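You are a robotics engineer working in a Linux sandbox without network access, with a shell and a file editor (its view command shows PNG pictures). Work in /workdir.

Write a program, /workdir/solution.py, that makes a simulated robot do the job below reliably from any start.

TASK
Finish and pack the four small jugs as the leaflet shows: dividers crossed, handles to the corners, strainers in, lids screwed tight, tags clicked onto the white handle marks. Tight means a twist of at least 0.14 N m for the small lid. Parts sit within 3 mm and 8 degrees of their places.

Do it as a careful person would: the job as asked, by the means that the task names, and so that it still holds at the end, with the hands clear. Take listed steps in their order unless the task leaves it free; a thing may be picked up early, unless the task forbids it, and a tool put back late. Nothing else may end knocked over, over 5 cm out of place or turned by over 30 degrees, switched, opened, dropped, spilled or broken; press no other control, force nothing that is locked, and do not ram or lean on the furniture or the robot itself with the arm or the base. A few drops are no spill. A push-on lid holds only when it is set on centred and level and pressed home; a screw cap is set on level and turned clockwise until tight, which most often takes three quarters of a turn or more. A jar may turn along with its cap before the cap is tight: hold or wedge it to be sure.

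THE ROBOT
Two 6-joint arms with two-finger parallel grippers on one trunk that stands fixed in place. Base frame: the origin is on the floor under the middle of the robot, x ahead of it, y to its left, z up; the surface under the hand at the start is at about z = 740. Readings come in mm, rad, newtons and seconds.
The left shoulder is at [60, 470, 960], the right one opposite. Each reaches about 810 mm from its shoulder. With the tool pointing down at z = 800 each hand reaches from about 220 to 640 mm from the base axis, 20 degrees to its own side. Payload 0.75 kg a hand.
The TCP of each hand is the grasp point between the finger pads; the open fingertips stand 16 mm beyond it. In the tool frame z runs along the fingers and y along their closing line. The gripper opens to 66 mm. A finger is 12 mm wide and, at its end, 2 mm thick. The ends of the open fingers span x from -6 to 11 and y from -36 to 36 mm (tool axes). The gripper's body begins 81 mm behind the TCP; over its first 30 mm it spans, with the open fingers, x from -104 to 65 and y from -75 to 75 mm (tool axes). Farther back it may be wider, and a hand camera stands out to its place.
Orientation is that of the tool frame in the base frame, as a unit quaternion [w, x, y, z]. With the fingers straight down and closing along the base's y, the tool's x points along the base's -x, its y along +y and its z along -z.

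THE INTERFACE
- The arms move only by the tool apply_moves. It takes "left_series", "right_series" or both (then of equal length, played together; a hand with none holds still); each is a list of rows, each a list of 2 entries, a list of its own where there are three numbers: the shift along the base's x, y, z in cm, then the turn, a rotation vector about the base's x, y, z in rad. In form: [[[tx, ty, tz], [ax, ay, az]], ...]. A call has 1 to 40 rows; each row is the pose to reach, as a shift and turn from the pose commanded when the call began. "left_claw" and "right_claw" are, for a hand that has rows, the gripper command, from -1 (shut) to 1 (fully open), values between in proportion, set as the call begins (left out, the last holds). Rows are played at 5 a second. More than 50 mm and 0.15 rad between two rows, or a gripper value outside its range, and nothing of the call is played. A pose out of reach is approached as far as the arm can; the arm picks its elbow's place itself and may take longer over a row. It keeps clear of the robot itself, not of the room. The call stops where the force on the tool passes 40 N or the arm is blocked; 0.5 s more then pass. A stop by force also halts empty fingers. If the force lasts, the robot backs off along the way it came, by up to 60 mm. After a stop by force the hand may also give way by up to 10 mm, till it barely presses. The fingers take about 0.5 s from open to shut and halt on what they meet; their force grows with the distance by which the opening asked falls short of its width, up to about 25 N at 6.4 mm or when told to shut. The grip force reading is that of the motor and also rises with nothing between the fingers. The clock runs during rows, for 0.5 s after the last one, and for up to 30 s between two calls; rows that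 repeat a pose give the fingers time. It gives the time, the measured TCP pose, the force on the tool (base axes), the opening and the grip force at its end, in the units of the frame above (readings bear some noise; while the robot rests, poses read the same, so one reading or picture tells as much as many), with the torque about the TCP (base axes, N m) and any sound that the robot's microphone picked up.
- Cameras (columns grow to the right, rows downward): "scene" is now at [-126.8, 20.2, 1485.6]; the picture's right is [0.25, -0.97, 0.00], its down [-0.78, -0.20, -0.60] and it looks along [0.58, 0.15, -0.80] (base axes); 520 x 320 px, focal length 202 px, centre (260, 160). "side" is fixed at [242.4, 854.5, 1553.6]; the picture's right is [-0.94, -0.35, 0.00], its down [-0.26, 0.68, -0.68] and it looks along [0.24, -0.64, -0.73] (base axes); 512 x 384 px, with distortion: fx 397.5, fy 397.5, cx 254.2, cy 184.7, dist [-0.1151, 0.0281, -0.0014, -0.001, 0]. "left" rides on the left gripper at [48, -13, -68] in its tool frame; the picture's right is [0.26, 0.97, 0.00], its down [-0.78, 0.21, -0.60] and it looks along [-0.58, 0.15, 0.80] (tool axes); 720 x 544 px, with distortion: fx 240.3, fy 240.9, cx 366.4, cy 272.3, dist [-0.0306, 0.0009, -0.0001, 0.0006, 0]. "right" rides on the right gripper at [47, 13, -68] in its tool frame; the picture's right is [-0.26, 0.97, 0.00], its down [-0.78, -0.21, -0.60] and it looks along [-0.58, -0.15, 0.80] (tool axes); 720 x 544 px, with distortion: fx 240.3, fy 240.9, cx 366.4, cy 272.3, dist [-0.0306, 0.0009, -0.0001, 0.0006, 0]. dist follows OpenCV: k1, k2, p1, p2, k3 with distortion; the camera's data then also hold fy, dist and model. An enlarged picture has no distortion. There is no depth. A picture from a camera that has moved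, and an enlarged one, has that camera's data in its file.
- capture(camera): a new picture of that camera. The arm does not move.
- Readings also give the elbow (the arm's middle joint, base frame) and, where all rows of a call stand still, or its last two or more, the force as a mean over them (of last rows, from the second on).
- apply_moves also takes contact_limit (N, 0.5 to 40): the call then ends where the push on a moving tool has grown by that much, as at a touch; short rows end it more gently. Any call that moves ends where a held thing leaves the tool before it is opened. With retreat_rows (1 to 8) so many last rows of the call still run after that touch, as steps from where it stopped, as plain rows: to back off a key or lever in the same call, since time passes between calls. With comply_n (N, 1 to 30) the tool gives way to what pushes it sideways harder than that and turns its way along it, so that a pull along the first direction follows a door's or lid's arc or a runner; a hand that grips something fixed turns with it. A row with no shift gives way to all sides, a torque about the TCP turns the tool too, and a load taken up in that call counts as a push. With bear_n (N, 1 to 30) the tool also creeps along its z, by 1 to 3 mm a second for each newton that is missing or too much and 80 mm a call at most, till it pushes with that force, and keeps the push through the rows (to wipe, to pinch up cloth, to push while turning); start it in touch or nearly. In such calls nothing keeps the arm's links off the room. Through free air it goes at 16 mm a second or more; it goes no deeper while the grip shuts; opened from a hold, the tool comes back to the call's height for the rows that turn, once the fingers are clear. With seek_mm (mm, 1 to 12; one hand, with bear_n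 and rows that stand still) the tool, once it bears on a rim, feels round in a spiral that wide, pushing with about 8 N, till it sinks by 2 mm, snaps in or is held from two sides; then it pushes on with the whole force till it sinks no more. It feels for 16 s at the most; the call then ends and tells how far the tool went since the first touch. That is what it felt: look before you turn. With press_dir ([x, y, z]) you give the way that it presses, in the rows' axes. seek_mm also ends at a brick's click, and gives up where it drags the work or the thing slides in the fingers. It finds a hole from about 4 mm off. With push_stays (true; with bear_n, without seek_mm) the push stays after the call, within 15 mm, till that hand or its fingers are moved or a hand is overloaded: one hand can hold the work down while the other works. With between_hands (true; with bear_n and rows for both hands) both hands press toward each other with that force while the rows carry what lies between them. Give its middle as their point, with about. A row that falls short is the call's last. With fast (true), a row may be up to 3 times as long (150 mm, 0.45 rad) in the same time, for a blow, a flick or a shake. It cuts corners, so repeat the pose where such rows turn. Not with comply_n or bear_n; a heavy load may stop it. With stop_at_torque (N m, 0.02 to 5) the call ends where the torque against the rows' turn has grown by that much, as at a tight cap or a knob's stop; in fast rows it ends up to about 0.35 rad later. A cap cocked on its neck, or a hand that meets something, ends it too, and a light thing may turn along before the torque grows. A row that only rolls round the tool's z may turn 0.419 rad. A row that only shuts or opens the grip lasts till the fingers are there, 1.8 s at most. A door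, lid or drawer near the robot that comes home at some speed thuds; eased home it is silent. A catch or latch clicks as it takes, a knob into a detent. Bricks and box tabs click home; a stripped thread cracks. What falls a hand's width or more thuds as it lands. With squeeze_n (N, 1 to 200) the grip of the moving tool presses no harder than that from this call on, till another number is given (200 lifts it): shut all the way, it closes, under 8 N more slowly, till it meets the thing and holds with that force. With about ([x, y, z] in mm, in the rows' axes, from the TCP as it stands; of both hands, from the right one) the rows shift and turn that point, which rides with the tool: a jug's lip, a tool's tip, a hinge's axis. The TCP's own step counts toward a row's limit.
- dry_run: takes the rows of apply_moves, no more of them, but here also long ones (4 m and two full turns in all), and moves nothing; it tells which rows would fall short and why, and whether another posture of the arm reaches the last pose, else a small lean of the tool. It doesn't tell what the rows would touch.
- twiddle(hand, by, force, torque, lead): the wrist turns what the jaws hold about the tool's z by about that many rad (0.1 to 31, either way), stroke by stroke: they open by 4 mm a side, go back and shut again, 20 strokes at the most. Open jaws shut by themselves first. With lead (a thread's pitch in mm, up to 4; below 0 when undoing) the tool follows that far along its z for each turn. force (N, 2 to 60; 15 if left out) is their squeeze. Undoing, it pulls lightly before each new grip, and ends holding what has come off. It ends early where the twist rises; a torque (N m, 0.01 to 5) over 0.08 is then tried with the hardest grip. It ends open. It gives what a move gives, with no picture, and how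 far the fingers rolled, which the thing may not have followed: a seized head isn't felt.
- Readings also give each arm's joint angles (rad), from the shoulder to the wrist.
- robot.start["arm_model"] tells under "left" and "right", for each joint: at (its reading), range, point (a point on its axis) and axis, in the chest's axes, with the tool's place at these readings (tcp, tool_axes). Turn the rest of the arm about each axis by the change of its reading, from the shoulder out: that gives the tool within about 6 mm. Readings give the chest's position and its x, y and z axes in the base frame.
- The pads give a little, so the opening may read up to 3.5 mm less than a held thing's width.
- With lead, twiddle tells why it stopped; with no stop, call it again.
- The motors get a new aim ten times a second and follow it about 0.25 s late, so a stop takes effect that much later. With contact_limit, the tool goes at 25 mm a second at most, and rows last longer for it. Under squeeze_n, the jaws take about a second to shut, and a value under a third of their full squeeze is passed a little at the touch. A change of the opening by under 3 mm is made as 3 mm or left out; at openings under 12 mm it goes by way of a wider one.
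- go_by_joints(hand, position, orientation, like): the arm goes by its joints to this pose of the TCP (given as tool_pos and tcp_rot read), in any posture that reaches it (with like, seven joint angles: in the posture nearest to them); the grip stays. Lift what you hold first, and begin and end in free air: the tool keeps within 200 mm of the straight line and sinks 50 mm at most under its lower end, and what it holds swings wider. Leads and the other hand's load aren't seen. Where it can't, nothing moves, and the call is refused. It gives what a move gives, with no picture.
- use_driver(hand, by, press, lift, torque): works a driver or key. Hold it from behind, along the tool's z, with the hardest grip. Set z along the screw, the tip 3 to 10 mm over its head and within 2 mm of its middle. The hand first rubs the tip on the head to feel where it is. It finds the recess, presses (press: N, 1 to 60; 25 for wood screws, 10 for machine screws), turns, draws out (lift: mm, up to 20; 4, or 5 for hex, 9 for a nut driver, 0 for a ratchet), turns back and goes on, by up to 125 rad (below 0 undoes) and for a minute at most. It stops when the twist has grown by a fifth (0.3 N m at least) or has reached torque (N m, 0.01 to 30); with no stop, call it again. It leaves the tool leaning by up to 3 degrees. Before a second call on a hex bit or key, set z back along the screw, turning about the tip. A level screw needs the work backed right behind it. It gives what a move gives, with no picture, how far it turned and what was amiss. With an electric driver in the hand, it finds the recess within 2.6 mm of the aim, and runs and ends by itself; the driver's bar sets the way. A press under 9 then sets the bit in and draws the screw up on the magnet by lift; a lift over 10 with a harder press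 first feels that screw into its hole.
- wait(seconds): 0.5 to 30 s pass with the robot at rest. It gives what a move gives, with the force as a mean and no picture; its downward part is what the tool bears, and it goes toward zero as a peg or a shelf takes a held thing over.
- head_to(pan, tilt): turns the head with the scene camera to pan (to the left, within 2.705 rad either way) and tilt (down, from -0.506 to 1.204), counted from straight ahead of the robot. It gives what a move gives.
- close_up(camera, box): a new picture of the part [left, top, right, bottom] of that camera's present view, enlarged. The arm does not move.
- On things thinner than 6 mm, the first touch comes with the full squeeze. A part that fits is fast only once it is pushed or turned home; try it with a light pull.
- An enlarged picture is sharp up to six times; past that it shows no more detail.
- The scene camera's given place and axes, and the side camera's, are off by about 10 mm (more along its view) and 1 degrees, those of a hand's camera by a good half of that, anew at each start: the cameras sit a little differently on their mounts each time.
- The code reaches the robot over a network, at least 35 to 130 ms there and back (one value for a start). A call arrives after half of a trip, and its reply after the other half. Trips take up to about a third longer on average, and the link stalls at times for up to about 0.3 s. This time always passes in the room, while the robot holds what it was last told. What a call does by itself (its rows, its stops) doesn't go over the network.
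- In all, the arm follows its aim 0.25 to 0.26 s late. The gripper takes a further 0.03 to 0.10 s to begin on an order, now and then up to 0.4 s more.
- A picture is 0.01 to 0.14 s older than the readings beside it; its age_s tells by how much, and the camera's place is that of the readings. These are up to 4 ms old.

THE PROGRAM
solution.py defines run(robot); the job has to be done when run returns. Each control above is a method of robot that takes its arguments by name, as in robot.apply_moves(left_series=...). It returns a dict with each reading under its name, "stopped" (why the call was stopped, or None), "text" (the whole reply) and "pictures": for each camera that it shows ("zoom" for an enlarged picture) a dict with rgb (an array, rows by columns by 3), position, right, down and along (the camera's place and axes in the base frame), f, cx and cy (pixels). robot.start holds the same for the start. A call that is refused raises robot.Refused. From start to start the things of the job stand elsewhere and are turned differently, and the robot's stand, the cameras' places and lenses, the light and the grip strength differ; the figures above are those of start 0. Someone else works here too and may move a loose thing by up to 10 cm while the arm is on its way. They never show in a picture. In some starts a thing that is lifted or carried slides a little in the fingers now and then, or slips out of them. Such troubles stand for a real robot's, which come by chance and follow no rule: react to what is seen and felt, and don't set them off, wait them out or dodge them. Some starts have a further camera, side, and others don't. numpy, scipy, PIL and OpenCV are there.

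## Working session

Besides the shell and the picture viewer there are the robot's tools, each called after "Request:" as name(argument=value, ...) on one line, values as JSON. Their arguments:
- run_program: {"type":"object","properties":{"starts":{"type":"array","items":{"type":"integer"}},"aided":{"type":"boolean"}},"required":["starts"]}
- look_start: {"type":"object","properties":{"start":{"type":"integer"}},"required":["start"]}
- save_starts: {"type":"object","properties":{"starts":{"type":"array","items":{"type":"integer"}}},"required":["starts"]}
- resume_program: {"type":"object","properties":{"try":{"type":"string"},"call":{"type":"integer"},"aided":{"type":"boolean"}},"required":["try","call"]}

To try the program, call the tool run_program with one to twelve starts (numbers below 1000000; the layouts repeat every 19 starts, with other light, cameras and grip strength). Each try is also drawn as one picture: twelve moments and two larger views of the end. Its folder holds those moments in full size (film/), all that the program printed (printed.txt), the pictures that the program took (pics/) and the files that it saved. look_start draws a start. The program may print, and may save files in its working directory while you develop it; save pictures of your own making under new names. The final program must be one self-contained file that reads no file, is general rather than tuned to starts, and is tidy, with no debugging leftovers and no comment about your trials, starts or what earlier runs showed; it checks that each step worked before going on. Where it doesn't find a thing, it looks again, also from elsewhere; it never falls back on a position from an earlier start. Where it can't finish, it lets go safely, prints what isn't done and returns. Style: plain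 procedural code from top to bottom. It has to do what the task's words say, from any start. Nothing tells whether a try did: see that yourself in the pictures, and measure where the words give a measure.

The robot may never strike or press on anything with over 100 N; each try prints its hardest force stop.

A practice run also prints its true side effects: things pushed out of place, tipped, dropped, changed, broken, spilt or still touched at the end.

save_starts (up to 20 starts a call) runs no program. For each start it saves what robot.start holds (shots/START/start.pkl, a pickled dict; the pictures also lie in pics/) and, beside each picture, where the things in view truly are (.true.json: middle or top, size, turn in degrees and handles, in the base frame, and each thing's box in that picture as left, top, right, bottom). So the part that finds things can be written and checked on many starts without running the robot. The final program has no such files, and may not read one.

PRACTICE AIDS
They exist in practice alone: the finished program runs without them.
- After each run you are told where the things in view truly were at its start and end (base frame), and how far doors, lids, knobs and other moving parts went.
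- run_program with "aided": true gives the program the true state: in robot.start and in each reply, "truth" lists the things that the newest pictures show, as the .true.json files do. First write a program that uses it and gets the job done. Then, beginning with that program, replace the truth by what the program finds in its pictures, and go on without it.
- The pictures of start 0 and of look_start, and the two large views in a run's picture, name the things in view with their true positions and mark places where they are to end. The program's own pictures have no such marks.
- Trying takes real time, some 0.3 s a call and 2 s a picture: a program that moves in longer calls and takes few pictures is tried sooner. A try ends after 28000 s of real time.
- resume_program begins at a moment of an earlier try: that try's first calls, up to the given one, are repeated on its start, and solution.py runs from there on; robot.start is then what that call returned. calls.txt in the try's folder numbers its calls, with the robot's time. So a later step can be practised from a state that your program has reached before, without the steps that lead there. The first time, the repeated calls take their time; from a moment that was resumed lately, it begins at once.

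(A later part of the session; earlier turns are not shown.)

```bash
cd /workdir; cat src/20_camera.py src/30_edges.py
```

```text
# ---------------------------------------------------------------- pictures

def given_pose(picture):
    """The camera's pose as the robot tells it: x to the right, y down, z along the view."""
    pose = shift(*picture["position"])
    axes = np.c_[picture["right"], picture["down"], picture["along"]]
    pose[:3, :3] = Rotation.from_matrix(axes).as_matrix()
    return pose


def project(view, points, pose=None):
    """Pixels of points in the base frame; nan for those behind or far beside the camera."""
    seen = carry(inverse(view["pose"] if pose is None else pose), points)
    flat = seen[..., :2] / np.maximum(seen[..., 2:], 1e-6)
    square = np.minimum((flat ** 2).sum(-1, keepdims=True), 10.0)
    k1, k2, p1, p2, _ = view["dist"]
    bent = (flat * (1 + k1 * square + k2 * square ** 2 + 2 * flat @ [[p2], [p1]]) + square * [p2, p1])
    return np.where(square < 6, bent * view["focus"] + view["centre"], np.nan)


def sight(view, pixels):
    """Directions of pixels in the camera's own axes."""
    flat = (np.asarray(pixels, float).reshape(-1, 2) - view["centre"]) / view["focus"]
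    flat = cv2.undistortPoints(flat[:, None], np.eye(3), view["dist"])[:, 0]
    return unit(np.c_[flat, np.ones(len(flat))])


def at_height(view, pixels, z):
    """The points at a height that the pixels show."""
    rays = sight(view, pixels) @ view["pose"][:3, :3].T
    eye = view["pose"][:3, 3]
    return eye + rays * (z - eye[2]) / np.minimum(rays[:, 2:], -1e-3)


def lens_of(picture):
    return {"focus": np.array([picture["f"], picture.get("fy", picture["f"])]),
            "centre": np.array([picture["cx"], picture["cy"]]) - 0.5,
            "dist": np.array(picture.get("dist", np.zeros(5)), float),
            "size": np.array(picture["rgb"].shape[1::-1])}


def view_of(camera, picture):
    """A picture with the true pose of its camera."""
    view = dict(lens_of(picture), camera=camera, rgb=picture["rgb"])
    view["tools"] = {hand: tool(hand) for hand in HANDS}
    view["gaps"] = {hand: gap(hand) for hand in HANDS}
    if camera in HANDS:
        arm = world[camera]
        view["joints"] = joints_for(camera, arm["given offset"] @ given_pose(picture) @ inverse(arm["given mount"]))
        view["tools"][camera] = chain(camera, view["joints"] + arm["zero"])[2]
        view["pose"] = view["tools"][camera] @ arm["mount"]
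    else:
        view["pose"] = given_pose(picture) @ world.get("head error", np.eye(4))
    view["given"] = given_pose(picture)  # DBG
    keep(view)  # DBG
    return view


def look(camera, points=None):
    """A new view; given points, it is enlarged as far as they all stay in it."""
    if points is not None:
        lens = world[camera]["lens"]
        pixels = np.clip(np.nan_to_num(project(lens, points, tool(camera) @ world[camera]["mount"])), 0, lens["size"])
        half = lens["size"] / 2 * max(0.25, (np.ptp(pixels, axis=0) / lens["size"]).max())
        if half[0] < 0.4 * lens["size"][0]:
            middle = np.clip((pixels.min(0) + pixels.max(0)) / 2, half, lens["size"] - half)
            corners = [int(value) for value in np.r_[middle - half, middle + half]]
            return view_of(camera, world["robot"].close_up(camera=camera, box=corners)["pictures"]["zoom"])
    return view_of(camera, world["robot"].capture(camera=camera)["pictures"][camera])


# ---------------------------------------------------------------- calibration of the arms

def spots(view):
    """Distinct spots of a hand camera's picture, away from the dark fingers."""
    dark = (cv2.blur(view["rgb"], (5, 5)).max(2) < 60).astype(np.uint8)
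    dark = cv2.dilate(cv2.morphologyEx(dark, cv2.MORPH_OPEN, np.ones((7, 7))), np.ones((13, 13)))
    grey = cv2.cvtColor(view["rgb"], cv2.COLOR_RGB2GRAY)
    finder = cv2.SIFT_create(1200, contrastThreshold=0.015, enable_precise_upscale=True)
    points, marks = finder.detectAndCompute(grey, 1 - dark)
    return (sight(view, [point.pt for point in points]), np.array([point.size for point in points]),
            np.sqrt(marks / marks.sum(1, keepdims=True)))


def matched_rays(views):
    """Pairs of rays that show the same spot in two views, with the views' numbers and a weight."""
    found = [spots(view) for view in views]
    pairs = []
    for (i, (rays_a, size_a, marks_a)), (j, (rays_b, size_b, marks_b)) in itertools.combinations(enumerate(found), 2):
        unlike = 1 - marks_a @ marks_b.T
        best, two = unlike.argmin(1), np.partition(unlike, 1, axis=1)
        good = two[:, 0] < 0.6 * two[:, 1]
        if views[i]["camera"] == views[j]["camera"]:
            good &= np.linalg.norm(rays_a - rays_b[best], axis=1) > 0.015
        if good.sum() < 12:
            continue
        a, b = rays_a[good], rays_b[best[good]]
        agree = cv2.findEssentialMat(a[:, :2] / a[:, 2:], b[:, :2] / b[:, 2:], np.eye(3), cv2.RANSAC, 0.99, 0.005)[1]
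        if agree is not None and agree.sum() >= 12:
            size = np.maximum(size_a[good], size_b[best[good]])
            pairs.append((i, j, *(x[agree[:, 0] > 0] for x in (a, b, 1 / np.maximum(1, size / 5)))))
    return pairs


def adjust_arms(views, known):
    """Finds each joint's zero and each hand camera's mount, so that matched rays meet.

    known: for each hand, the information matrix of its mount.
    """
    pairs = matched_rays(views)
    spread = np.r_[np.tile([1.5, 1.5, 1.5, 3, 1.5, 2, 6, 6, 6, 0.6, 0.6, 0.6], 2), np.full(6 * len(views), 0.06)]
    prior, errors = np.diag(spread ** -2.0), np.zeros(len(spread))
    prior[6:12, 6:12] += known["left"]
    prior[18:24, 18:24] += known["right"]
    for blur in np.maximum(0.08 * 0.7 ** np.arange(22), 0.0025):
        poses, slopes = [], []
        for k, view in enumerate(views):
            hand = view["camera"]
            own, jitter = 12 * HANDS.index(hand), 24 + 6 * k
            joints = view["joints"] + np.radians(errors[own:own + 6] + errors[jitter:jitter + 6])
            held = chain(hand, joints)[2]
            pose = held @ twist(errors[own + 6:own + 12]) @ world[hand]["mount"]
            slope = np.zeros((6, len(errors)))
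            slope[:, own:own + 6] = slope[:, jitter:jitter + 6] = np.radians(jacobian(hand, joints, pose[:3, 3]))
            slope[:3, own + 6:own + 9] = held[:3, :3]
            slope[:3, own + 9:own + 12] = np.radians(np.cross(held[:3, :3].T, pose[:3, 3] - held[:3, 3]).T)
            slope[3:, own + 9:own + 12] = np.radians(held[:3, :3])
            poses.append(pose)
            slopes.append(slope)
        normal, pull, fitting = prior.copy(), prior @ errors, 0
        for i, j, a, b, trust in pairs:
            a, b = a @ poses[i][:3, :3].T, b @ poses[j][:3, :3].T
            base = poses[j][:3, 3] - poses[i][:3, 3]
            across, by_a, by_b = np.cross(a, b), np.cross(base, a), np.cross(b, base)
            scale = np.sqrt((by_a ** 2 + by_b ** 2).sum(1)) / trust
            miss = across @ base / scale
            across -= np.outer(across @ base, base) / (base @ base)
            slope = np.c_[-across, np.cross(a, by_b), across, np.cross(b, by_a)] / scale[:, None]
            weight = 0.3 / (blur * (1 + (miss / blur) ** 2)) ** 2
            both = np.r_[slopes[i], slopes[j]]
            normal += both.T @ (slope.T * weight @ slope) @ both
            pull += both.T @ (slope.T @ (weight * miss))
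            fitting += np.sum(np.abs(miss) < blur)
        errors -= np.linalg.solve(normal, pull)
    trace("arms", fitting, sum(len(p[2]) for p in pairs), errors[:24], errors[24:].std())  # DBG
    world["cov"] = np.linalg.inv(normal)[:24, :24]  # DBG
    return errors[:24].reshape(2, 12), fitting


# ---------------------------------------------------------------- fitting outlines to pictures

# For each kind of edge, the ways in which the colour inside may differ from that outside.
BRIGHTER, YELLOWER, GREYER = (0.58, 0.58, 0.58), (0.15, 0.65, -0.75), (-0.75, 0.45, 0.48)
DARKER, REDDER, BLUER = (-0.58, -0.58, -0.58), (0.8, -0.45, -0.4), (-0.1, -0.6, 0.8)
EDGE_KINDS = {"dark": (DARKER, DARKER), "bright": (BRIGHTER, BRIGHTER), "card": (YELLOWER, YELLOWER),
              "card top": (BRIGHTER, YELLOWER), "grey": (GREYER, GREYER), "grey top": (BRIGHTER, GREYER),
              "pink": ((0.8, 0.4, 0.45), BLUER), "red": (REDDER, REDDER), "any": (BRIGHTER, DARKER),
              "yellow": ((0.5, 0.35, -0.8), YELLOWER), "clip": ((0.5, 0.35, -0.8), (0.1, -0.1, -0.99))}


def edge(points, along, outward, kind):
    """Rows of an outline: point, direction, the way out of the thing, and the two colour steps."""
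    points = np.atleast_2d(points)
    return np.column_stack([np.broadcast_to(part, points.shape)
                            for part in (points, along, outward, *EDGE_KINDS[kind])])


def segment(start, end, outward, kind, spacing):
    start, end = np.array(start, float), np.array(end, float)
    count = max(1, int(round(np.linalg.norm(end - start) / spacing)))
    return edge(start + np.outer((np.arange(count) + 0.5) / count, end - start), unit(end - start), outward, kind)


def polygon(corners, kind, spacing, outward=1):
    """The edges of a level face whose corners go round anticlockwise."""
    corners = np.array(corners, float)
    return np.concatenate([segment(a, b, outward * unit(np.cross(b - a, UP)), kind, spacing)
                           for a, b in zip(corners, np.roll(corners, -1, 0))])


def rectangle(x, y, z):
    return [(x[0], y[0], z), (x[1], y[0], z), (x[1], y[1], z), (x[0], y[1], z)]


def radial(degrees):
    angles = np.radians(np.atleast_1d(degrees))
    return np.column_stack([np.cos(angles), np.sin(angles), 0 * angles])


def circle(radius, z, degrees, kind, outward=(1, 0)):
    """Points of a level circle; outward is given as its radial and upward part."""
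    out = radial(degrees)
    return edge(radius * out + z * UP, np.cross(UP, out), outward[0] * out + outward[1] * UP, kind)


def flanks(profile, eye, kind, spacing):
    """The two side outlines of a turned shape, given as (z, radius) pairs."""
    profile = np.array(profile, float)
    z = np.arange(profile[0, 0] + spacing / 2, profile[-1, 0], spacing)
    radius = np.interp(z, *profile.T)
    slope = (np.interp(z + 1, *profile.T) - np.interp(z - 1, *profile.T)) / 2
    cosine = (radius + slope * (eye[2] - z)) / max(np.hypot(*eye[:2]), 1e-3)
    shown = np.abs(cosine) < 0.97
    z, radius, slope = z[shown, None], radius[shown, None], slope[shown, None]
    rows = []
    for side in (1, -1):
        out = radial(np.degrees(np.arctan2(eye[1], eye[0]) + side * np.arccos(cosine[shown])))
        points, normal = radius * out + z * UP, out - slope * UP
        rows.append(edge(points, unit(np.cross(normal, points - eye)), normal, kind))
    return np.concatenate(rows)


def moved(pose, rows):
    return np.column_stack([carry(pose, rows[:, :3]), rows[:, 3:6] @ pose[:3, :3].T,
                            rows[:, 6:9] @ pose[:3, :3].T, rows[:, 9:]])


def hull(points):
    """A convex solid: its planes, the corners of its faces, and the middle and radius of a ball round it."""
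    skin = ConvexHull(np.array(points, float))
    middle = (skin.min_bound + skin.max_bound) / 2
    return (np.unique(skin.equations.round(4), axis=0), skin.points[skin.simplices], middle,
            np.linalg.norm(skin.points - middle, axis=1).max())


def dotted(solids, spacing):
    """Points all over the surfaces of solids."""
    faces = np.concatenate([solid[1] for solid in solids])
    dots = [faces.reshape(-1, 3)]
    for face in faces:
        count = int(1.5 * np.linalg.norm(face - np.roll(face, 1, 0), axis=1).max() / spacing) + 1
        a, b = np.array(np.triu_indices(count + 1)) / count
        dots.append(np.c_[a, b - a, 1 - b] @ face)
    dots = np.concatenate(dots)
    return dots[np.unique((dots / spacing).round() @ (1, 1e3, 1e6), return_index=True)[1]]


def box(low, high):
    return hull(list(itertools.product(*zip(low, high))))


def turned(*profile, angles=range(0, 360, 20)):
    """A convex solid with a profile of (z, radius) pairs."""
    return hull(np.concatenate([radius * radial(angles) + z * UP for z, radius in profile]))


def blocked(solids, pose, eye, points, grown):
    """Which lines of sight meet one of the solids, these being grown by so many mm."""
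    eye, way = carry(inverse(pose), eye), (points - eye) @ pose[:3, :3]
    length = np.sqrt(np.einsum("ij,ij->i", way, way))
    hit = np.zeros(len(points), bool)
    for planes, _, middle, radius in solids:
        near = (way @ (middle - eye) / length) ** 2 > (middle - eye) @ (middle - eye) - (radius + 2) ** 2
        if near.any():
            closing = planes[:, :3] @ way[near].T + 1e-9
            crossing = (grown - planes[:, :3] @ eye - planes[:, 3])[:, None] / closing
            enter = np.where(closing < 0, crossing, 0).max(0)
            hit[near] |= enter < np.minimum(np.where(closing > 0, crossing, 1).min(0), 1 - 0.5 / length[near])
    return hit


def holder(thing):
    return next((hand for hand in HANDS if world[hand]["held"] is thing), None)


def pose_in(view, thing):
    """Where a thing was when the picture was taken; a held thing rides with its hand."""
    return view["tools"][holder(thing)] @ thing["grasp"] if holder(thing) else thing["pose"]


def in_sight(view, thing, pose, points):
    """Which points of a thing are in the picture, and hidden neither by things nor by the fingers."""
    eye = view["pose"][:3, 3]
    pixels = project(view, points)
    shown = ((pixels > 4) & (pixels < view["size"] - 5)).all(1)
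    if thing["kind"] == "fingers":
        return shown
    for other in world["things"]:
        if other is not thing:
            shown &= ~blocked(SOLIDS[other["kind"]], pose_in(view, other), eye, points, -0.3)
    for hand in HANDS:
        for solids, place in hand_solids(view["tools"][hand], view["gaps"][hand], hand != view["camera"]):
            shown &= ~blocked(solids, place, eye, points, 0.5)
    return shown & ~blocked(SOLIDS[thing["kind"]], pose, eye, points, -0.8)


def drawn(view, thing, pose):
    """The part of a thing's outline that shows in a view, in the thing's own frame; a jug's includes the top of its tight lid."""
    eye = carry(inverse(pose), view["pose"][:3, 3])
    rows = finger_outline(view["gaps"][view["camera"]]) if thing["kind"] == "fingers" else OUTLINES[thing["kind"]](eye)
    rows = rows[in_sight(view, thing, pose, carry(pose, rows[:, :3]))]
    for lid in world["things"]:
        if lid["on"] is thing and lid.get("tight"):
            seat = inverse(thing["pose"]) @ lid["pose"]
            top = drawn(view, lid, pose @ seat)
            rows = np.r_[rows, moved(seat, top[(top[:, 0] > -30) & (top[:, 2] >= CAP_TOP)])]
    return rows


def in_picture(view, rows):
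    """Pixels of an outline, and the directions in the picture that lead out of the thing."""
    pixels = project(view, rows[:, :3])
    along = unit(project(view, rows[:, :3] + 0.2 * rows[:, 3:6]) - pixels)
    across = along[:, ::-1] * [1, -1]
    outward = project(view, rows[:, :3] + 0.2 * rows[:, 6:9]) - pixels
    return pixels, across * np.where((across * outward).sum(1, keepdims=True) < 0, -1, 1)


def colour_slopes(view, blur):
    """How the colours change to the right and downward, relative to the brightness around."""
    if view.get("blur") != blur:
        rgb = view["rgb"].astype(np.float32)
        level = cv2.GaussianBlur(rgb.mean(2), (0, 0), 6 + 2 * blur)[..., None] + 40
        rgb = cv2.GaussianBlur(rgb, (0, 0), blur)
        view["slopes"] = [cv2.Sobel(rgb, -1, dx, 1 - dx) * ((0.6 + blur) / 4) / level for dx in (1, 0)]
        view["blur"] = blur
    return view["slopes"]


def slopes_at(view, pixels, blur):
    where = np.nan_to_num(pixels, nan=-9).astype(np.float32)
    return [cv2.remap(slope, where, None, cv2.INTER_LINEAR) for slope in colour_slopes(view, blur)]


def edge_strength(view, pixels, across, rows, blur):
    """For pixels (outline point, trial, 2), the size of a colour step of the right kind and direction."""
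    right, down = slopes_at(view, pixels, blur)
    x, y = across[..., :1].astype(np.float32), across[..., 1:].astype(np.float32)
    step, sideways = -(right * x + down * y), right * y - down * x
    size = np.sqrt((step ** 2).sum(-1))
    kind = (step @ rows[:, 9:].reshape(-1, 2, 3).transpose(0, 2, 1).astype(np.float32)).max(-1)
    straight = size ** 2 / (size ** 2 + (sideways ** 2).sum(-1) + 1e-5)
    return size, np.clip(5 * (kind / (size + 1e-4) - 0.1), 0, 1) * straight ** 2


def nearest_edges(view, rows, reach):
    """For each outline point, how far out (pixels) the best fitting edge lies, and how sure that is."""
    pixels, across = in_picture(view, rows)
    offsets = np.arange(-np.ceil(reach) - 1, np.ceil(reach) + 1.1, 0.5)
    size, fitting = edge_strength(view, pixels[:, None] + offsets[:, None] * across[:, None], across[:, None], rows, 0.8)
    peak = (size[:, 2:-2] >= size[:, 1:-3]) & (size[:, 2:-2] > size[:, 3:-1])
    sure = (fitting * np.clip((size - 0.02) / (size + 0.05), 0, 1))[:, 2:-2] * peak
    best = (sure * np.exp(-(offsets[2:-2] / reach) ** 2)).argmax(1)
    each = np.arange(len(rows))
    before, at, after = (size[each, best + k] for k in (0, 2, 4))
    finer = np.clip(0.5 * (before - after) / np.minimum(before - 2 * at + after, -1e-6), -0.5, 0.5)
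    return pixels, across, offsets[best + 2] + finer, sure[each, best]


def fit(views, thing, spread, reach=4.0):
    """Fits a thing's pose to the edges in the views.

    spread: how unsure its shift (mm) and turn (degrees) are; reach: how far to look for edges (mm).
    Gives the nudge, its information matrix and the share of the outline that was found; of a loose divider's ends, if less.
    """
    prior = np.diag(np.array(spread, float) ** -2)
    nudge = np.zeros(6)
    for part in (1, 1, 0.7, 0.5, 0.35, 0.25, 0.2, 0.2):
        matches = []
        for view in views:
            pose = nudged(pose_in(view, thing), nudge)
            rows = drawn(view, thing, pose)
            if len(rows) > 3:
                scale = view["focus"][0] / np.median(np.linalg.norm(carry(pose, rows[:, :3]) - view["pose"][:3, 3], axis=1))
                near = max(reach * part * scale, 1.5, 0.6 * scale)
                pixels, across, offset, sure = nearest_edges(view, moved(pose, rows), near)
                steps = [project(view, carry(nudged(pose, 0.1 * one), rows[:, :3])) for one in np.eye(6)]
                slope = np.nan_to_num(np.column_stack([((step - pixels) * across).sum(1) / 0.1 for step in steps]))
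                sizes = np.full((len(rows), 2), (near, max(0.5, 0.25 * scale)))
                matches.append(np.column_stack([slope, offset, sure, sizes, np.abs(rows[:, 3]) < 0.5]))
        if not matches:
            return np.zeros(6), 0 * prior, 0.0
        slope, (offset, sure, near, noise, crosswise) = np.concatenate(matches)[:, :6], np.concatenate(matches)[:, 6:].T
        change = np.zeros(6)
        for narrowing in (1, 0.6, 0.4, 0.4):
            weight = 0.3 * sure / noise ** 2 / (1 + ((offset - slope @ change) / (narrowing * near)) ** 2) ** 2
            information = slope.T * weight @ slope
            change = np.linalg.solve(information + prior, slope.T @ (weight * offset) - prior @ nudge)
        nudge += change
    found = (sure > 0.15) & (np.abs(offset - slope @ change) < 0.7 * near)
    trace("fit", thing["kind"], [v.get("n") for v in views], nudge, "sd", np.sqrt(np.diag(np.linalg.inv(information + prior))), "found %d/%d" % (found.sum(), len(found)))  # DBG
    share = found.sum() / max(len(found), 15)
    if "divider" in thing["kind"] and thing["on"] is None and not holder(thing):
        share = min(share, found @ crosswise / max(crosswise.sum(), 10))
    return nudge, information, share


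def scores(view, thing, pose, shifts, blur):
    """How well the outline fits when the pose is shifted by each of the shifts."""
    rows = moved(pose, drawn(view, thing, pose))
    if len(rows) < 8:
        return np.zeros(len(shifts))
    rows = rows[::len(rows) // 100 + 1]
    across = in_picture(view, rows)[1]
    size, fitting = edge_strength(view, project(view, rows[:, None, :3] + shifts), across[:, None], rows, blur)
    return (fitting * size / (size + 0.12)).sum(0) / max(len(rows), 20)


def search(views, thing, reach, yaws=(0,), step=1.5):
    """The nudge within reach (mm) and the given turns that fits a thing's outline best, and its score."""
    grid = np.arange(-np.ceil(reach / step), np.ceil(reach / step) + 1) * step
    shifts = np.array([(x, y, 0) for x in grid for y in grid if np.hypot(x, y) <= reach + step / 2])
    best = (np.zeros(6), -1.0)
    for yaw in yaws:
        total = 0
        for view in views:
            pose = pose_in(view, thing) @ turn("z", yaw)
            scale = view["focus"][0] / np.linalg.norm(pose[:3, 3] - view["pose"][:3, 3])
            total = total + scores(view, thing, pose, shifts, max(0.8, round(0.4 * step * scale)))
        total = total / len(views) * (1 - 0.1 * (shifts ** 2).sum(1) / reach ** 2)
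        if total.max() > best[1]:
            best = (np.r_[shifts[total.argmax()], 0, 0, yaw], total.max())
    trace("search", thing["kind"], best[0], float(best[1]))  # DBG
    return best
```

```bash
cd /workdir; cat src/40_shapes.py src/45_find.py src/50_calibrate.py src/55_space.py
```

```text
# ---------------------------------------------------------------- shapes

TIP = 16.0                      # the fingertips' z in the tool's frame
PAD_BACK, PAD_FRONT = -1.55, 8.4
PAD = (PAD_BACK + PAD_FRONT) / 2


def finger_section(depth):
    """The corners of the left finger at a depth behind its tip, with the fingers shut."""
    return [(x, y, TIP - depth) for x in (PAD_BACK - 0.356 * depth, PAD_FRONT + 0.2 * depth)
            for y in (0.1 * depth, 1.9 + 0.443 * depth)]


FINGER_CORNERS = (finger_section(0) + finger_section(62),
                  finger_section(34) + finger_section(62) + [(x, y, z) for x, z in ((26, -32), (26, -48), (20, -81), (-22, -81))
                                                             for y in (7, 32)])
FINGER = {side: [hull(np.array(corners) * (1, side, 1)) for corners in FINGER_CORNERS] for side in (1, -1)}
HAND_BODY = (((-35, -75, -111), (35, 75, -81)), ((-104, -25, -135), (-35, 25, -85)), ((30, -28, -90), (68, 28, -56)),
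             ((-45, -45, -230), (45, 45, -111)))
BODY = [box(*corners) for corners in HAND_BODY]


def hand_solids(pose, opening, whole):
    return [(FINGER[side], pose @ shift(y=side * opening / 2)) for side in (1, -1)] + [(BODY, pose)] * whole


def finger_outline(opening):
    rows = []
    for side in (1, -1):
        near, far, farther = ((np.array(finger_section(depth)) + (0, opening / 2, 0)) * (1, side, 1) for depth in (0, 28, 50))
        rows += [segment(near[3], far[3], (0.3, side, 0.3), "dark", 2), segment(near[0], farther[0], (-1, -side, 0), "dark", 3),
                 segment(near[0], near[2], (0, -side, 1), "dark", 1.5)]
    return np.concatenate(rows)


def facing(eye, half, step):
    """Angles round a turned shape on the side toward the eye."""
    return np.degrees(np.arctan2(eye[1], eye[0])) + np.arange(-half, half + 1, step)


# Each thing has its origin in the middle of its foot; a tag and the rail have it in the middle of their top.
OUTER, INNER, WALL_TOP, FLOOR = 125.5, 121.5, 100.0, 4.0
CARD_LENGTH, CARD_HEIGHT, CARD_HALF, FLAP = 120.0, 90.0, 1.5, 28.0
RIM, NECK, SEAT, MARK, CELL = 172.3, 157.5, 105.2, (-52.0, 0.0, 169.6), 53.8
JUG_BODY = ((0, 41), (7, 43.4), (30, 44), (50, 43.9), (70, 43.3), (90, 42), (110, 38.9), (132, 31.3))
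SPOUT = ((26.5, 13.9), (35, 7.9), (43.6, 0))
CAP_LOW, CAP_TOP, STRAINER_TOP, CLIP = 13.4, 26.0, 54.0, 2.5
LEVER = [(3.9, 5.7, 29.5), (-32, 7.1, 31), (-41, 5.8, 31), (-43.9, 3, 31)]
LEVER += [(x, -y, z) for x, y, z in LEVER[::-1]]
CLIP_HALF = 3.75                # a clip's edges are rounded, so it looks a little smaller than it is
CLIP_PROFILE = np.array([(10.25, 0), (10.25, -15.1), (8.45, -15.1), (8.45, -CLIP), (-8.45, -CLIP), (-8.45, -20.3),
                         (-10.25, -20.3), (-10.25, 0)])


def carton_outline(eye):
    rows = [polygon(rectangle((-OUTER, OUTER), (-OUTER, OUTER), WALL_TOP), "card top", 7),
            polygon(rectangle((-INNER, INNER), (-INNER, INNER), WALL_TOP), "bright", 7, -1)]
    for out in radial((0, 90, 180, 270)):
        if eye @ out > OUTER + 30:
            along = OUTER * np.cross(UP, out)
            rows.append(segment(OUTER * out - along, OUTER * out + along, -UP, "card", 14))
    return np.concatenate(rows)


def divider_outline(flap, eye):
    """flap: the side (1 or -1) to which the flap at +x is folded; 1 has its slot above, -1 below."""
    rows = []
    for end in (1, -1):
        x, inner, y = end * CARD_LENGTH, end * (CARD_LENGTH - 2 * CARD_HALF), end * flap
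        for side in (1, -1):
            rows.append(segment((6 * end, side * CARD_HALF, CARD_HEIGHT), (inner, side * CARD_HALF, CARD_HEIGHT),
                                (0, side, 0), "card top", 5))
            if side * eye[1] > 20:
                rows.append(segment((6 * end, side * CARD_HALF, 0), (inner, side * CARD_HALF, 0), -UP, "any", 8))
        if flap > 0:
            rows.append(segment((5.5 * end, -1, CARD_HEIGHT), (5.5 * end, 1, CARD_HEIGHT), (-end, 0, 0), "card top", 0.4))
        else:
            near = np.copysign(CARD_HALF, eye[1])
            rows.append(segment((2 * end, near, 8), (2 * end, near, 44), (-end, 0, 0), "bright", 4))
        corners = ((x, -y * CARD_HALF), (x, y * FLAP), (inner, y * FLAP), (inner, y * CARD_HALF))
        for a, b, out in zip(corners, corners[1:], ((end, 0, 0), (0, y, 0), (-end, 0, 0))):
            rows.append(segment((*a, CARD_HEIGHT), (*b, CARD_HEIGHT), out, "card top", 2.5))
        for corner, first, second in zip(corners, ((0, -y), (end, 0), (0, y)), ((end, 0), (0, y), (-end, 0))):
            shows = np.array([first, second]) @ (eye[:2] - corner) > 0
            if shows[0] != shows[1]:
                rows.append(segment((*corner, 3), (*corner, CARD_HEIGHT - 3), (*np.add(first, second), 0), "any", 6))
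    return np.concatenate(rows)


def divider_solids(flap):
    return [box((-CARD_LENGTH, -CARD_HALF, 0), (CARD_LENGTH, CARD_HALF, CARD_HEIGHT))] + [
        box((end * (CARD_LENGTH - 2 * CARD_HALF), 0, 0), (end * CARD_LENGTH, end * flap * FLAP, CARD_HEIGHT))
        for end in (1, -1)]


def jug_outline(eye):
    angles, near = np.arange(0, 360, 8.0), facing(eye, 64, 8)
    rows = [circle(29.3, RIM, angles[(angles > 30) & (angles < 330) & (abs(angles - 180) > 16)], "grey top"),
            circle(22.8, RIM, angles[5:-4], "bright", (-1, 0)), circle(15.3, NECK, angles[::2], "dark"),
            flanks(((141, 29.5), (169, 29.5)), eye, "grey", 5), flanks(JUG_BODY[1:], eye, "pink", 6),
            circle(30.4, 132.4, near, "pink", (0, 1)), circle(43.4, 7, near, "pink", (0, -1)),
            polygon(rectangle((-56.5, -47.4), (-6.35, 6.35), MARK[2]), "bright", 3)]
    for side in (1, -1):
        rows += [segment((a[0], a[1] * side, RIM), (b[0], b[1] * side, RIM), (0.6, 0.8 * side, 0), "grey top", 2)
                 for a, b in zip(SPOUT, SPOUT[1:])]
        rows.append(segment((-32, 7 * side, 167), (-64, 7 * side, 167), (0, side, 0), "grey top", 3))
        if abs(eye[1]) < 0.3 * abs(eye[0] + 79):
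            rows.append(segment((-79, 7 * side, 65), (-79, 7 * side, 145), (0, side, 0), "grey", 8))
    return np.concatenate(rows)


def lid_outline(eye):
    angles = np.arange(0, 360, 8.0)
    rows = [circle(29.5, CAP_TOP, angles[abs(angles - 180) > 20], "bright"), polygon(LEVER, "grey", 2.5),
            flanks(((CAP_LOW + 1, 29.5), (CAP_TOP - 2, 29.5)), eye, "red", 3), flanks(((1, 22.2), (12, 22.2)), eye, "grey", 3)]
    if eye[2] < np.hypot(*eye[:2]):
        rows.append(circle(29.5, CAP_LOW, facing(eye, 64, 8), "red", (0, -1)))
    return np.concatenate(rows)


def strainer_outline(eye):
    angles = np.arange(0, 360, 10.0)
    return np.concatenate([circle(21.2, STRAINER_TOP, angles, "any"), circle(12.7, STRAINER_TOP, angles[::2], "any"),
                           flanks(((4, 13.8), (46, 13.8)), eye, "grey", 3)])


def tag_outline(eye):
    """The edges that stand against what lies behind the tag; from afar, the disc counts only if its face shows."""
    rows, ends, near = [], np.roll(CLIP_PROFILE, -1, 0), np.linalg.norm(eye) < 125
    normals, kind = unit((ends - CLIP_PROFILE)[:, ::-1] * (-1, 1)), "clip" if near else "yellow"
    shown = ((eye[1:] - CLIP_PROFILE) * normals).sum(1) > 0
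    for k, (a, b) in enumerate(zip(CLIP_PROFILE, ends)):
        for x in (CLIP_HALF, -CLIP_HALF):
            if (eye[0] / x > 1) != shown[k]:
                rows.append(segment((x, *a), (x, *b), (x / CLIP_HALF, *normals[k]), kind, 1.2))
        if shown[k] != shown[k - 1] and a[1] != -CLIP:
            rows.append(segment((-CLIP_HALF, *a), (CLIP_HALF, *a), (0, *(normals[k] + normals[k - 1])), kind, 1.2))
    if near or eye[1] < -30:
        out = radial(np.arange(110, 431, 10))[:, (0, 2, 1)]
        for y, side in ((-10.4, -1), (-8.5, 1)):
            rim = edge(18 * out + (0, y, -37.1), np.cross(out, (0, 1, 0)), out + (0, side, 0), "any")
            rows.append(rim[(((eye - rim[:, :3]) * out).sum(1) > 0) != (side * (eye[1] - y) > 0)])
    return np.concatenate(rows)


def rail_outline(eye):
    return np.concatenate([polygon(rectangle((-123, 123), (-7, 7), 0), "grey top", 5)])


OUTLINES = {"carton": carton_outline, "divider": lambda eye: divider_outline(1, eye),
            "cross divider": lambda eye: divider_outline(-1, eye), "jug": jug_outline, "lid": lid_outline,
            "strainer": strainer_outline, "tag": tag_outline, "rail": rail_outline}
SOLIDS = {"carton": [hull(carry(turn("z", angle), list(itertools.product((INNER, OUTER), (-OUTER, OUTER), (0, WALL_TOP)))))
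                     for angle in (0, 90, 180, 270)],
          "divider": divider_solids(1), "cross divider": divider_solids(-1),
          "jug": [turned(*JUG_BODY[1::2], (0, 42)), turned((132, 29.5), (156, 29.5)), box((-84, -7, 58), (-74.5, 7, 152)),
                  hull([(x, y, z) for x, z in ((-28, 169), (-65, 169), (-79, 162), (-84, 150), (-28, 152)) for y in (7, -7)]),
                  hull([(44, 0, RIM), (26, 13, RIM), (26, -13, RIM), (28, 0, 152)])]
                 + [turned((156, 26), (156, 29.3), (RIM, 26), (RIM, 29.3), angles=(a, a + 20, a + 40)) for a in range(0, 360, 40)],
          "lid": [turned((0, 22.2), (CAP_LOW, 22.2)), turned((CAP_LOW, 29.5), (CAP_TOP, 29.5)), box((-43.9, -6, 27), (3.9, 6, 30.5))],
          "strainer": [turned((0, 12), (3, 13.8), (52, 13.8)), turned((52.3, 21.2), (STRAINER_TOP, 21.2))],
          "tag": [box((-3.9, -10.5, -CLIP), (3.9, 10.5, 0)), box((-3.9, -10.5, -20.3), (3.9, -8.45, 0)),
                  box((-3.9, 8.45, -15.1), (3.9, 10.5, 0)),
                  hull([(18 * x, y, 18 * z - 37.1) for x, z, _ in radial(range(0, 360, 30)) for y in (-10.4, -8.5)])],
          "rail": [box((-123, -7, -9), (123, 7, -3))] + [box((110 * end, -9, -66), (128 * end, 9, -9)) for end in (1, -1)]}
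# The height of each kind's top face above its origin, and of its origin above the table at the start.
TOPS = {"carton": (WALL_TOP, 0), "divider": (CARD_HEIGHT, 0), "cross divider": (CARD_HEIGHT, 0), "jug": (RIM, 0),
        "lid": (CAP_TOP, 0), "strainer": (STRAINER_TOP, 0), "tag": (0, 68.0), "rail": (0, 68.0 - CLIP)}


# ---------------------------------------------------------------- finding things

def top_outline(kind):
    """The level edges at the top of a thing."""
    rows = OUTLINES[kind](1000 * UP)
    rows = rows[(np.abs(rows[:, 2] - TOPS[kind][0]) < 6) & (np.abs(rows[:, 5]) < 0.3)]
    return rows[::len(rows) // 90 + 1]


def edge_maps(view, colours, grid, blur):
    """Over a level grid, how well the picture shows an edge of each pair of colours that faces each of 16 ways."""
    pixels = project(view, grid)
    right, down = slopes_at(view, pixels, blur)
    by_x, by_y = (np.nan_to_num(np.gradient(pixels, axis=axis)).astype(np.float32) for axis in (0, 1))
    both = np.einsum("ijk,ijk->ij", right, right) + np.einsum("ijk,ijk->ij", down, down) + 1e-5
    maps = np.zeros((len(colours), 16, *both.shape), np.float32)
    for way, (x, y, _) in enumerate(radial(np.arange(8) * 22.5).astype(np.float32)):
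        along = unit(x * by_y - y * by_x)
        step = right * along[..., 1:] - down * along[..., :1]
        size = np.sqrt(np.einsum("ijk,ijk->ij", step, step))
        strength = (size ** 2 / both) ** 2 * size / (size + 0.12)
        for k, pair in enumerate(colours.astype(np.float32)):
            first, second = step @ pair[:3] / (size + 1e-4), step @ pair[3:] / (size + 1e-4)
            maps[k, way] = strength * np.clip(5 * np.maximum(first, second) - 0.5, 0, 1)
            maps[k, way + 8] = strength * np.clip(-5 * np.minimum(first, second) - 0.5, 0, 1)
    return maps


def candidates(views, kind, z, low, high, yaws, step=2.0):
    """Poses of a kind with its origin at a height, inside an area, best first with their scores."""
    rows = top_outline(kind)
    border = int(np.linalg.norm(rows[:, :2], axis=1).max() / step) + 2
    xs, ys = (np.arange(a - border * step, b + border * step, step) for a, b in zip(low, high))
    grid = np.stack(np.meshgrid(xs, ys, [z + TOPS[kind][0]], indexing="ij"), -1)[:, :, 0]
    colours, which = np.unique(rows[:, 9:], axis=0, return_inverse=True)
    total, weight = 0.0, np.full(grid.shape[:2], 0.3, np.float32)
    for view in views:
        coarse = grid[::3, ::3].reshape(-1, 3)
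        shown = in_sight(view, {"kind": kind}, shift(z=-999), coarse).reshape(grid[::3, ::3].shape[:2])
        shown = cv2.resize(shown.astype(np.float32), None, fx=3, fy=3)[:len(xs), :len(ys)]
        if shown.mean() > 0.08:
            away = np.linalg.norm(grid - view["pose"][:3, 3], axis=-1)
            trust = shown * np.minimum(1, (view["focus"][0] / away) ** 2).astype(np.float32)
            blur = max(0.8, round(0.4 * step * view["focus"][0] / away[shown > 0].min()))
            total = total + trust * edge_maps(view, colours, grid, blur)
            weight += trust
    if np.ndim(total) == 0:
        return []
    total /= weight
    best = np.zeros((2, len(xs) - 2 * border, len(ys) - 2 * border), np.float32)
    for yaw in yaws:
        placed = moved(turn("z", yaw), rows)
        across = np.cross(placed[:, 3:6], UP)
        across *= np.sign((across * placed[:, 6:9]).sum(1, keepdims=True))
        ways = np.round(np.degrees(np.arctan2(across[:, 1], across[:, 0])) / 22.5).astype(int) % 16
        score = np.zeros_like(best[0])
        for colour, way, (i, j) in zip(which.ravel(), ways, np.round(placed[:, :2] / step).astype(int) + border):
            score += total[colour, way, i:i + score.shape[0], j:j + score.shape[1]]
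        best[1][score > best[0]] = yaw
        best[0] = np.maximum(best[0], score)
    found = []
    for _ in range(8):
        i, j = np.unravel_index(best[0].argmax(), best[0].shape)
        found.append((standing(xs[i + border], ys[j + border], z, best[1, i, j]), best[0, i, j] / len(rows)))
        cv2.circle(best[0], (int(j), int(i)), int(min(border, 40 / step)), 0, -1)
    return found


# ---------------------------------------------------------------- calibration

# Places of the tool (x, y, z, yaw, lean, toward) from which the hand cameras see the table from many sides.
SURVEY = {"left": ((380, 40, 1015, -32, 18, -139), (372, 0, 1000, -26, 25, -98), (420, 200, 1000, 40, 20, 0),
                   (550, 165, 985, 14, 12, -22), (540, 227, 992, -93, 19, 53), (384, 208, 1047, -81, 28, 8),
                   (460, 450, 1000, -22, 24, -90), (524, 495, 1000, -33, 23, -53), (420, 540, 1060, 5, 5, 0)),
          "right": ((331, -132, 944, 41, 6, -22), (411, -73, 941, 79, 11, 13), (506, -135, 922, 8, 29, 121),
                    (521, -153, 905, 72, 17, -38), (510, -284, 1012, 61, 27, 55), (390, -172, 1028, -2, 18, -43))}
REST = {"left": pointing((260, 520, 1080), 0), "right": pointing((250, -440, 1020), 0)}


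def adjust_mount(hand, views):
    """Sets a hand camera's mount so that the fingers are where its pictures show them."""
    fingers, arm = {"kind": "fingers", "pose": np.eye(4)}, world[hand]
    for reach, step in ((18, 1.5), (1.5, 0.5)):
        own = [dict(view, pose=arm["mount"]) for view in views]
        grid = np.arange(-reach, reach + 0.1, step)
        shifts = np.array(list(itertools.product(grid, grid, grid)))
        total = sum(scores(view, fingers, np.eye(4), shifts, 1.6 * step) for view in own)
        arm["mount"] = shift(*-shifts[total.argmax()]) @ arm["mount"]
    nudge, information, found = fit([dict(view, pose=arm["mount"]) for view in views], fingers, (3, 3, 3, 0.5, 0.5, 0.5), 1.5)
    if found < 0.4:
        raise Trouble("the %s camera does not show its fingers" % hand)
    arm["mount"] = inverse(twist(nudge)) @ arm["mount"]
    return information / len(views)


def calibrate():
    """Measures how the joints' readings and the hand cameras' mounts are off."""
    views, known = [], {}
    for hand in HANDS:
        follow(hand, arc(hand, tool(hand), REST[hand]))
    for hand in HANDS:
        for k, place in enumerate(SURVEY[hand]):
            follow(hand, arc(hand, tool(hand), pointing(place[:3], *place[3:])), claw=-0.1 if k % 3 == 1 else 1.0)
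            views.append(look(hand))
        follow(hand, arc(hand, tool(hand), REST[hand]), claw=1.0)
        views.append(look(hand))
        known[hand] = adjust_mount(hand, [view for view in views if view["camera"] == hand])
    errors, fitting = adjust_arms(views, known)
    if fitting < 200:
        raise Trouble("the hand cameras show too little to measure the arms")
    for hand, error in zip(HANDS, errors):
        world[hand]["zero"] = np.radians(error[:6])
        world[hand]["mount"] = twist(error[6:]) @ world[hand]["mount"]
        trace("mount", hand, between(world[hand]["given mount"], world[hand]["mount"]))  # DBG
    for view in views:
        hand = view["camera"]
        view["tools"][hand] = chain(hand, view["joints"] + world[hand]["zero"])[2]
        view["pose"] = view["tools"][hand] @ world[hand]["mount"]
    return views


# ---------------------------------------------------------------- room to move

DOTS = {kind: dotted(solids, 4) for kind, solids in SOLIDS.items()}
LOAD_DOTS = {kind: dotted(solids, 8) for kind, solids in SOLIDS.items()}
FINGER_DOTS, BODY_DOTS = dotted(FINGER[1], 5), dotted(BODY, 12)
ROOMY = 30.0


def things(*kinds):
    return [thing for thing in world["things"] if thing["kind"] in kinds]


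def rests_on(thing, support):
    return thing is not None and (thing is support or rests_on(thing["on"], support))


def other_hand(hand):
    return HANDS[1 - HANDS.index(hand)]


def hand_dots(hand, pose, opening):
    """Balls (x, y, z, radius) that make up a hand and its forearm."""
    finger = FINGER_DOTS + (0, opening / 2, 0)
    elbow, wrist = chain(hand, joints_for(hand, pose))[0][2:4]
    parts = ((carry(pose, np.r_[finger, finger * (1, -1, 1)]), 0), (carry(pose, BODY_DOTS), 3),
             (np.linspace(elbow, wrist, 12), 40))
    return np.concatenate([np.c_[dots, np.full(len(dots), radius)] for dots, radius in parts])


def obstacles(hand, *skipped):
    """What a hand has to keep clear of: the things that it doesn't hold, and the other hand."""
    dots = [carry(thing["pose"], DOTS[thing["kind"]]) for thing in world["things"]
            if not rests_on(thing, world[hand]["held"]) and not any(thing is one for one in skipped)]
    other = other_hand(hand)
    dots.append(hand_dots(other, tool(other), gap(other))[:, :3])
    return cKDTree(np.concatenate(dots), balanced_tree=False, compact_nodes=False)


def clearance(tree, balls):
    near = tree.query(balls[:, :3], distance_upper_bound=ROOMY + 40)[0]
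    return min(ROOMY, (np.minimum(near, balls[:, 2] - TABLE) - balls[:, 3]).min())


def room(hand, pose, opening, tree):
    """The clearance of a hand at a pose, along with what it holds."""
    balls, held = hand_dots(hand, pose, opening), world[hand]["held"]
    if held:
        dots = carry(pose @ held["grasp"], LOAD_DOTS[held["kind"]])
        balls = np.r_[balls, np.c_[dots, np.zeros(len(dots))]]
    return clearance(tree, balls)


def within_reach(hand, pose, inward=0.0):
    """A pose, drawn toward the shoulder as far as is needed to reach it, if that helps."""
    back = -radial(bearing(hand, carry(pose, (0, 0, -HAND_LENGTH))))[0]
    for distance in np.arange(inward, inward + 200, 4):
        if leeway(hand, shift(*distance * back) @ pose) > 0:
            return shift(*distance * back) @ pose
    return shift(*inward * back) @ pose


def above(hand, pose, height):
    return within_reach(hand, shift(z=height) @ pose)


def clear_above(hand, pose):
    """A pose, raised till the hand and its load have room there."""
    tree = obstacles(hand)
    for rise in range(0, 240, 15):
        raised = above(hand, pose, rise)
        if room(hand, raised, gap(hand), tree) >= 20:
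            break
    return raised


def route(hand, goal, opening):
    """Tool poses that lead to a goal up, across and down, by a short way with 20 mm of room or nearly so."""
    start, tree = tool(hand), obstacles(hand)
    ends = [(pose[:3, 3], room(hand, pose, opening, tree)) for pose in (start, goal)]
    lowest, tightest = min(start[2, 3], goal[2, 3]), min(0, leeway(hand, start), leeway(hand, goal)) - 1
    best, cheapest = None, 25.0
    for inward, rise in sorted(itertools.product((0, 60, 120), (0, 30, 60, 100, 140, 180, 220, 260, 300)), key=sum):
        legs = []
        for pose, step in ((start, 10 if world[hand]["held"] else 25), (goal, 20)):
            height = max(0, lowest + rise - pose[2, 3])
            clear = above(hand, pose, min(height, 50))
            legs.append([pose] + line(pose, clear, step) + line(clear, within_reach(hand, shift(z=height) @ pose, inward), step))
        poses = legs[0][1:] + arc(hand, legs[0][-1], legs[1][-1]) + legs[1][::-1]
        poses = [pose for pose, then in zip(poses, poses[1:]) if np.abs(pose - then).max() > 1e-3] + [goal]
        joints = np.degrees([joints_for(hand, pose) for pose in [start] + poses])
        if np.abs(np.diff(joints, axis=0)).max() > 40 or min(leeway(hand, pose) for pose in poses) < tightest:
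            continue
        cost = detour = (inward + rise) / 60
        for pose in poses[::-1]:
            if cost >= cheapest:
                break
            free = room(hand, pose, opening, tree)
            if free < min([20] + [at_end - 2 + 0.25 * np.linalg.norm(pose[:3, 3] - place) for place, at_end in ends]):
                cost = max(cost, detour + (20 - free) ** 2 / 15 if free > 2.5 else np.inf)
        if cost < cheapest:
            best, cheapest = poses, cost
            chosen = inward, rise, cost - detour  # DBG
    if best is None:
        raise Trouble("the %s hand finds no free way" % hand)
    trace("route", hand, len(best), *chosen, [round(float(free)) for _, free in ends])  # DBG
    return best


def travel(hand, goal, opening=None):
    """Takes the tool to a pose round whatever is in the way, setting the fingers' opening as it goes."""
    world[hand]["bias"] = np.zeros(6)
    if opening is None:
        follow(hand, route(hand, goal, gap(hand)))
    else:
        follow(hand, route(hand, goal, max(opening, gap(hand))), claw=opening / 33 - 1)


def rest(hand):
    if np.linalg.norm(between(tool(hand), REST[hand])[:3]) > 30:
        travel(hand, REST[hand])
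```

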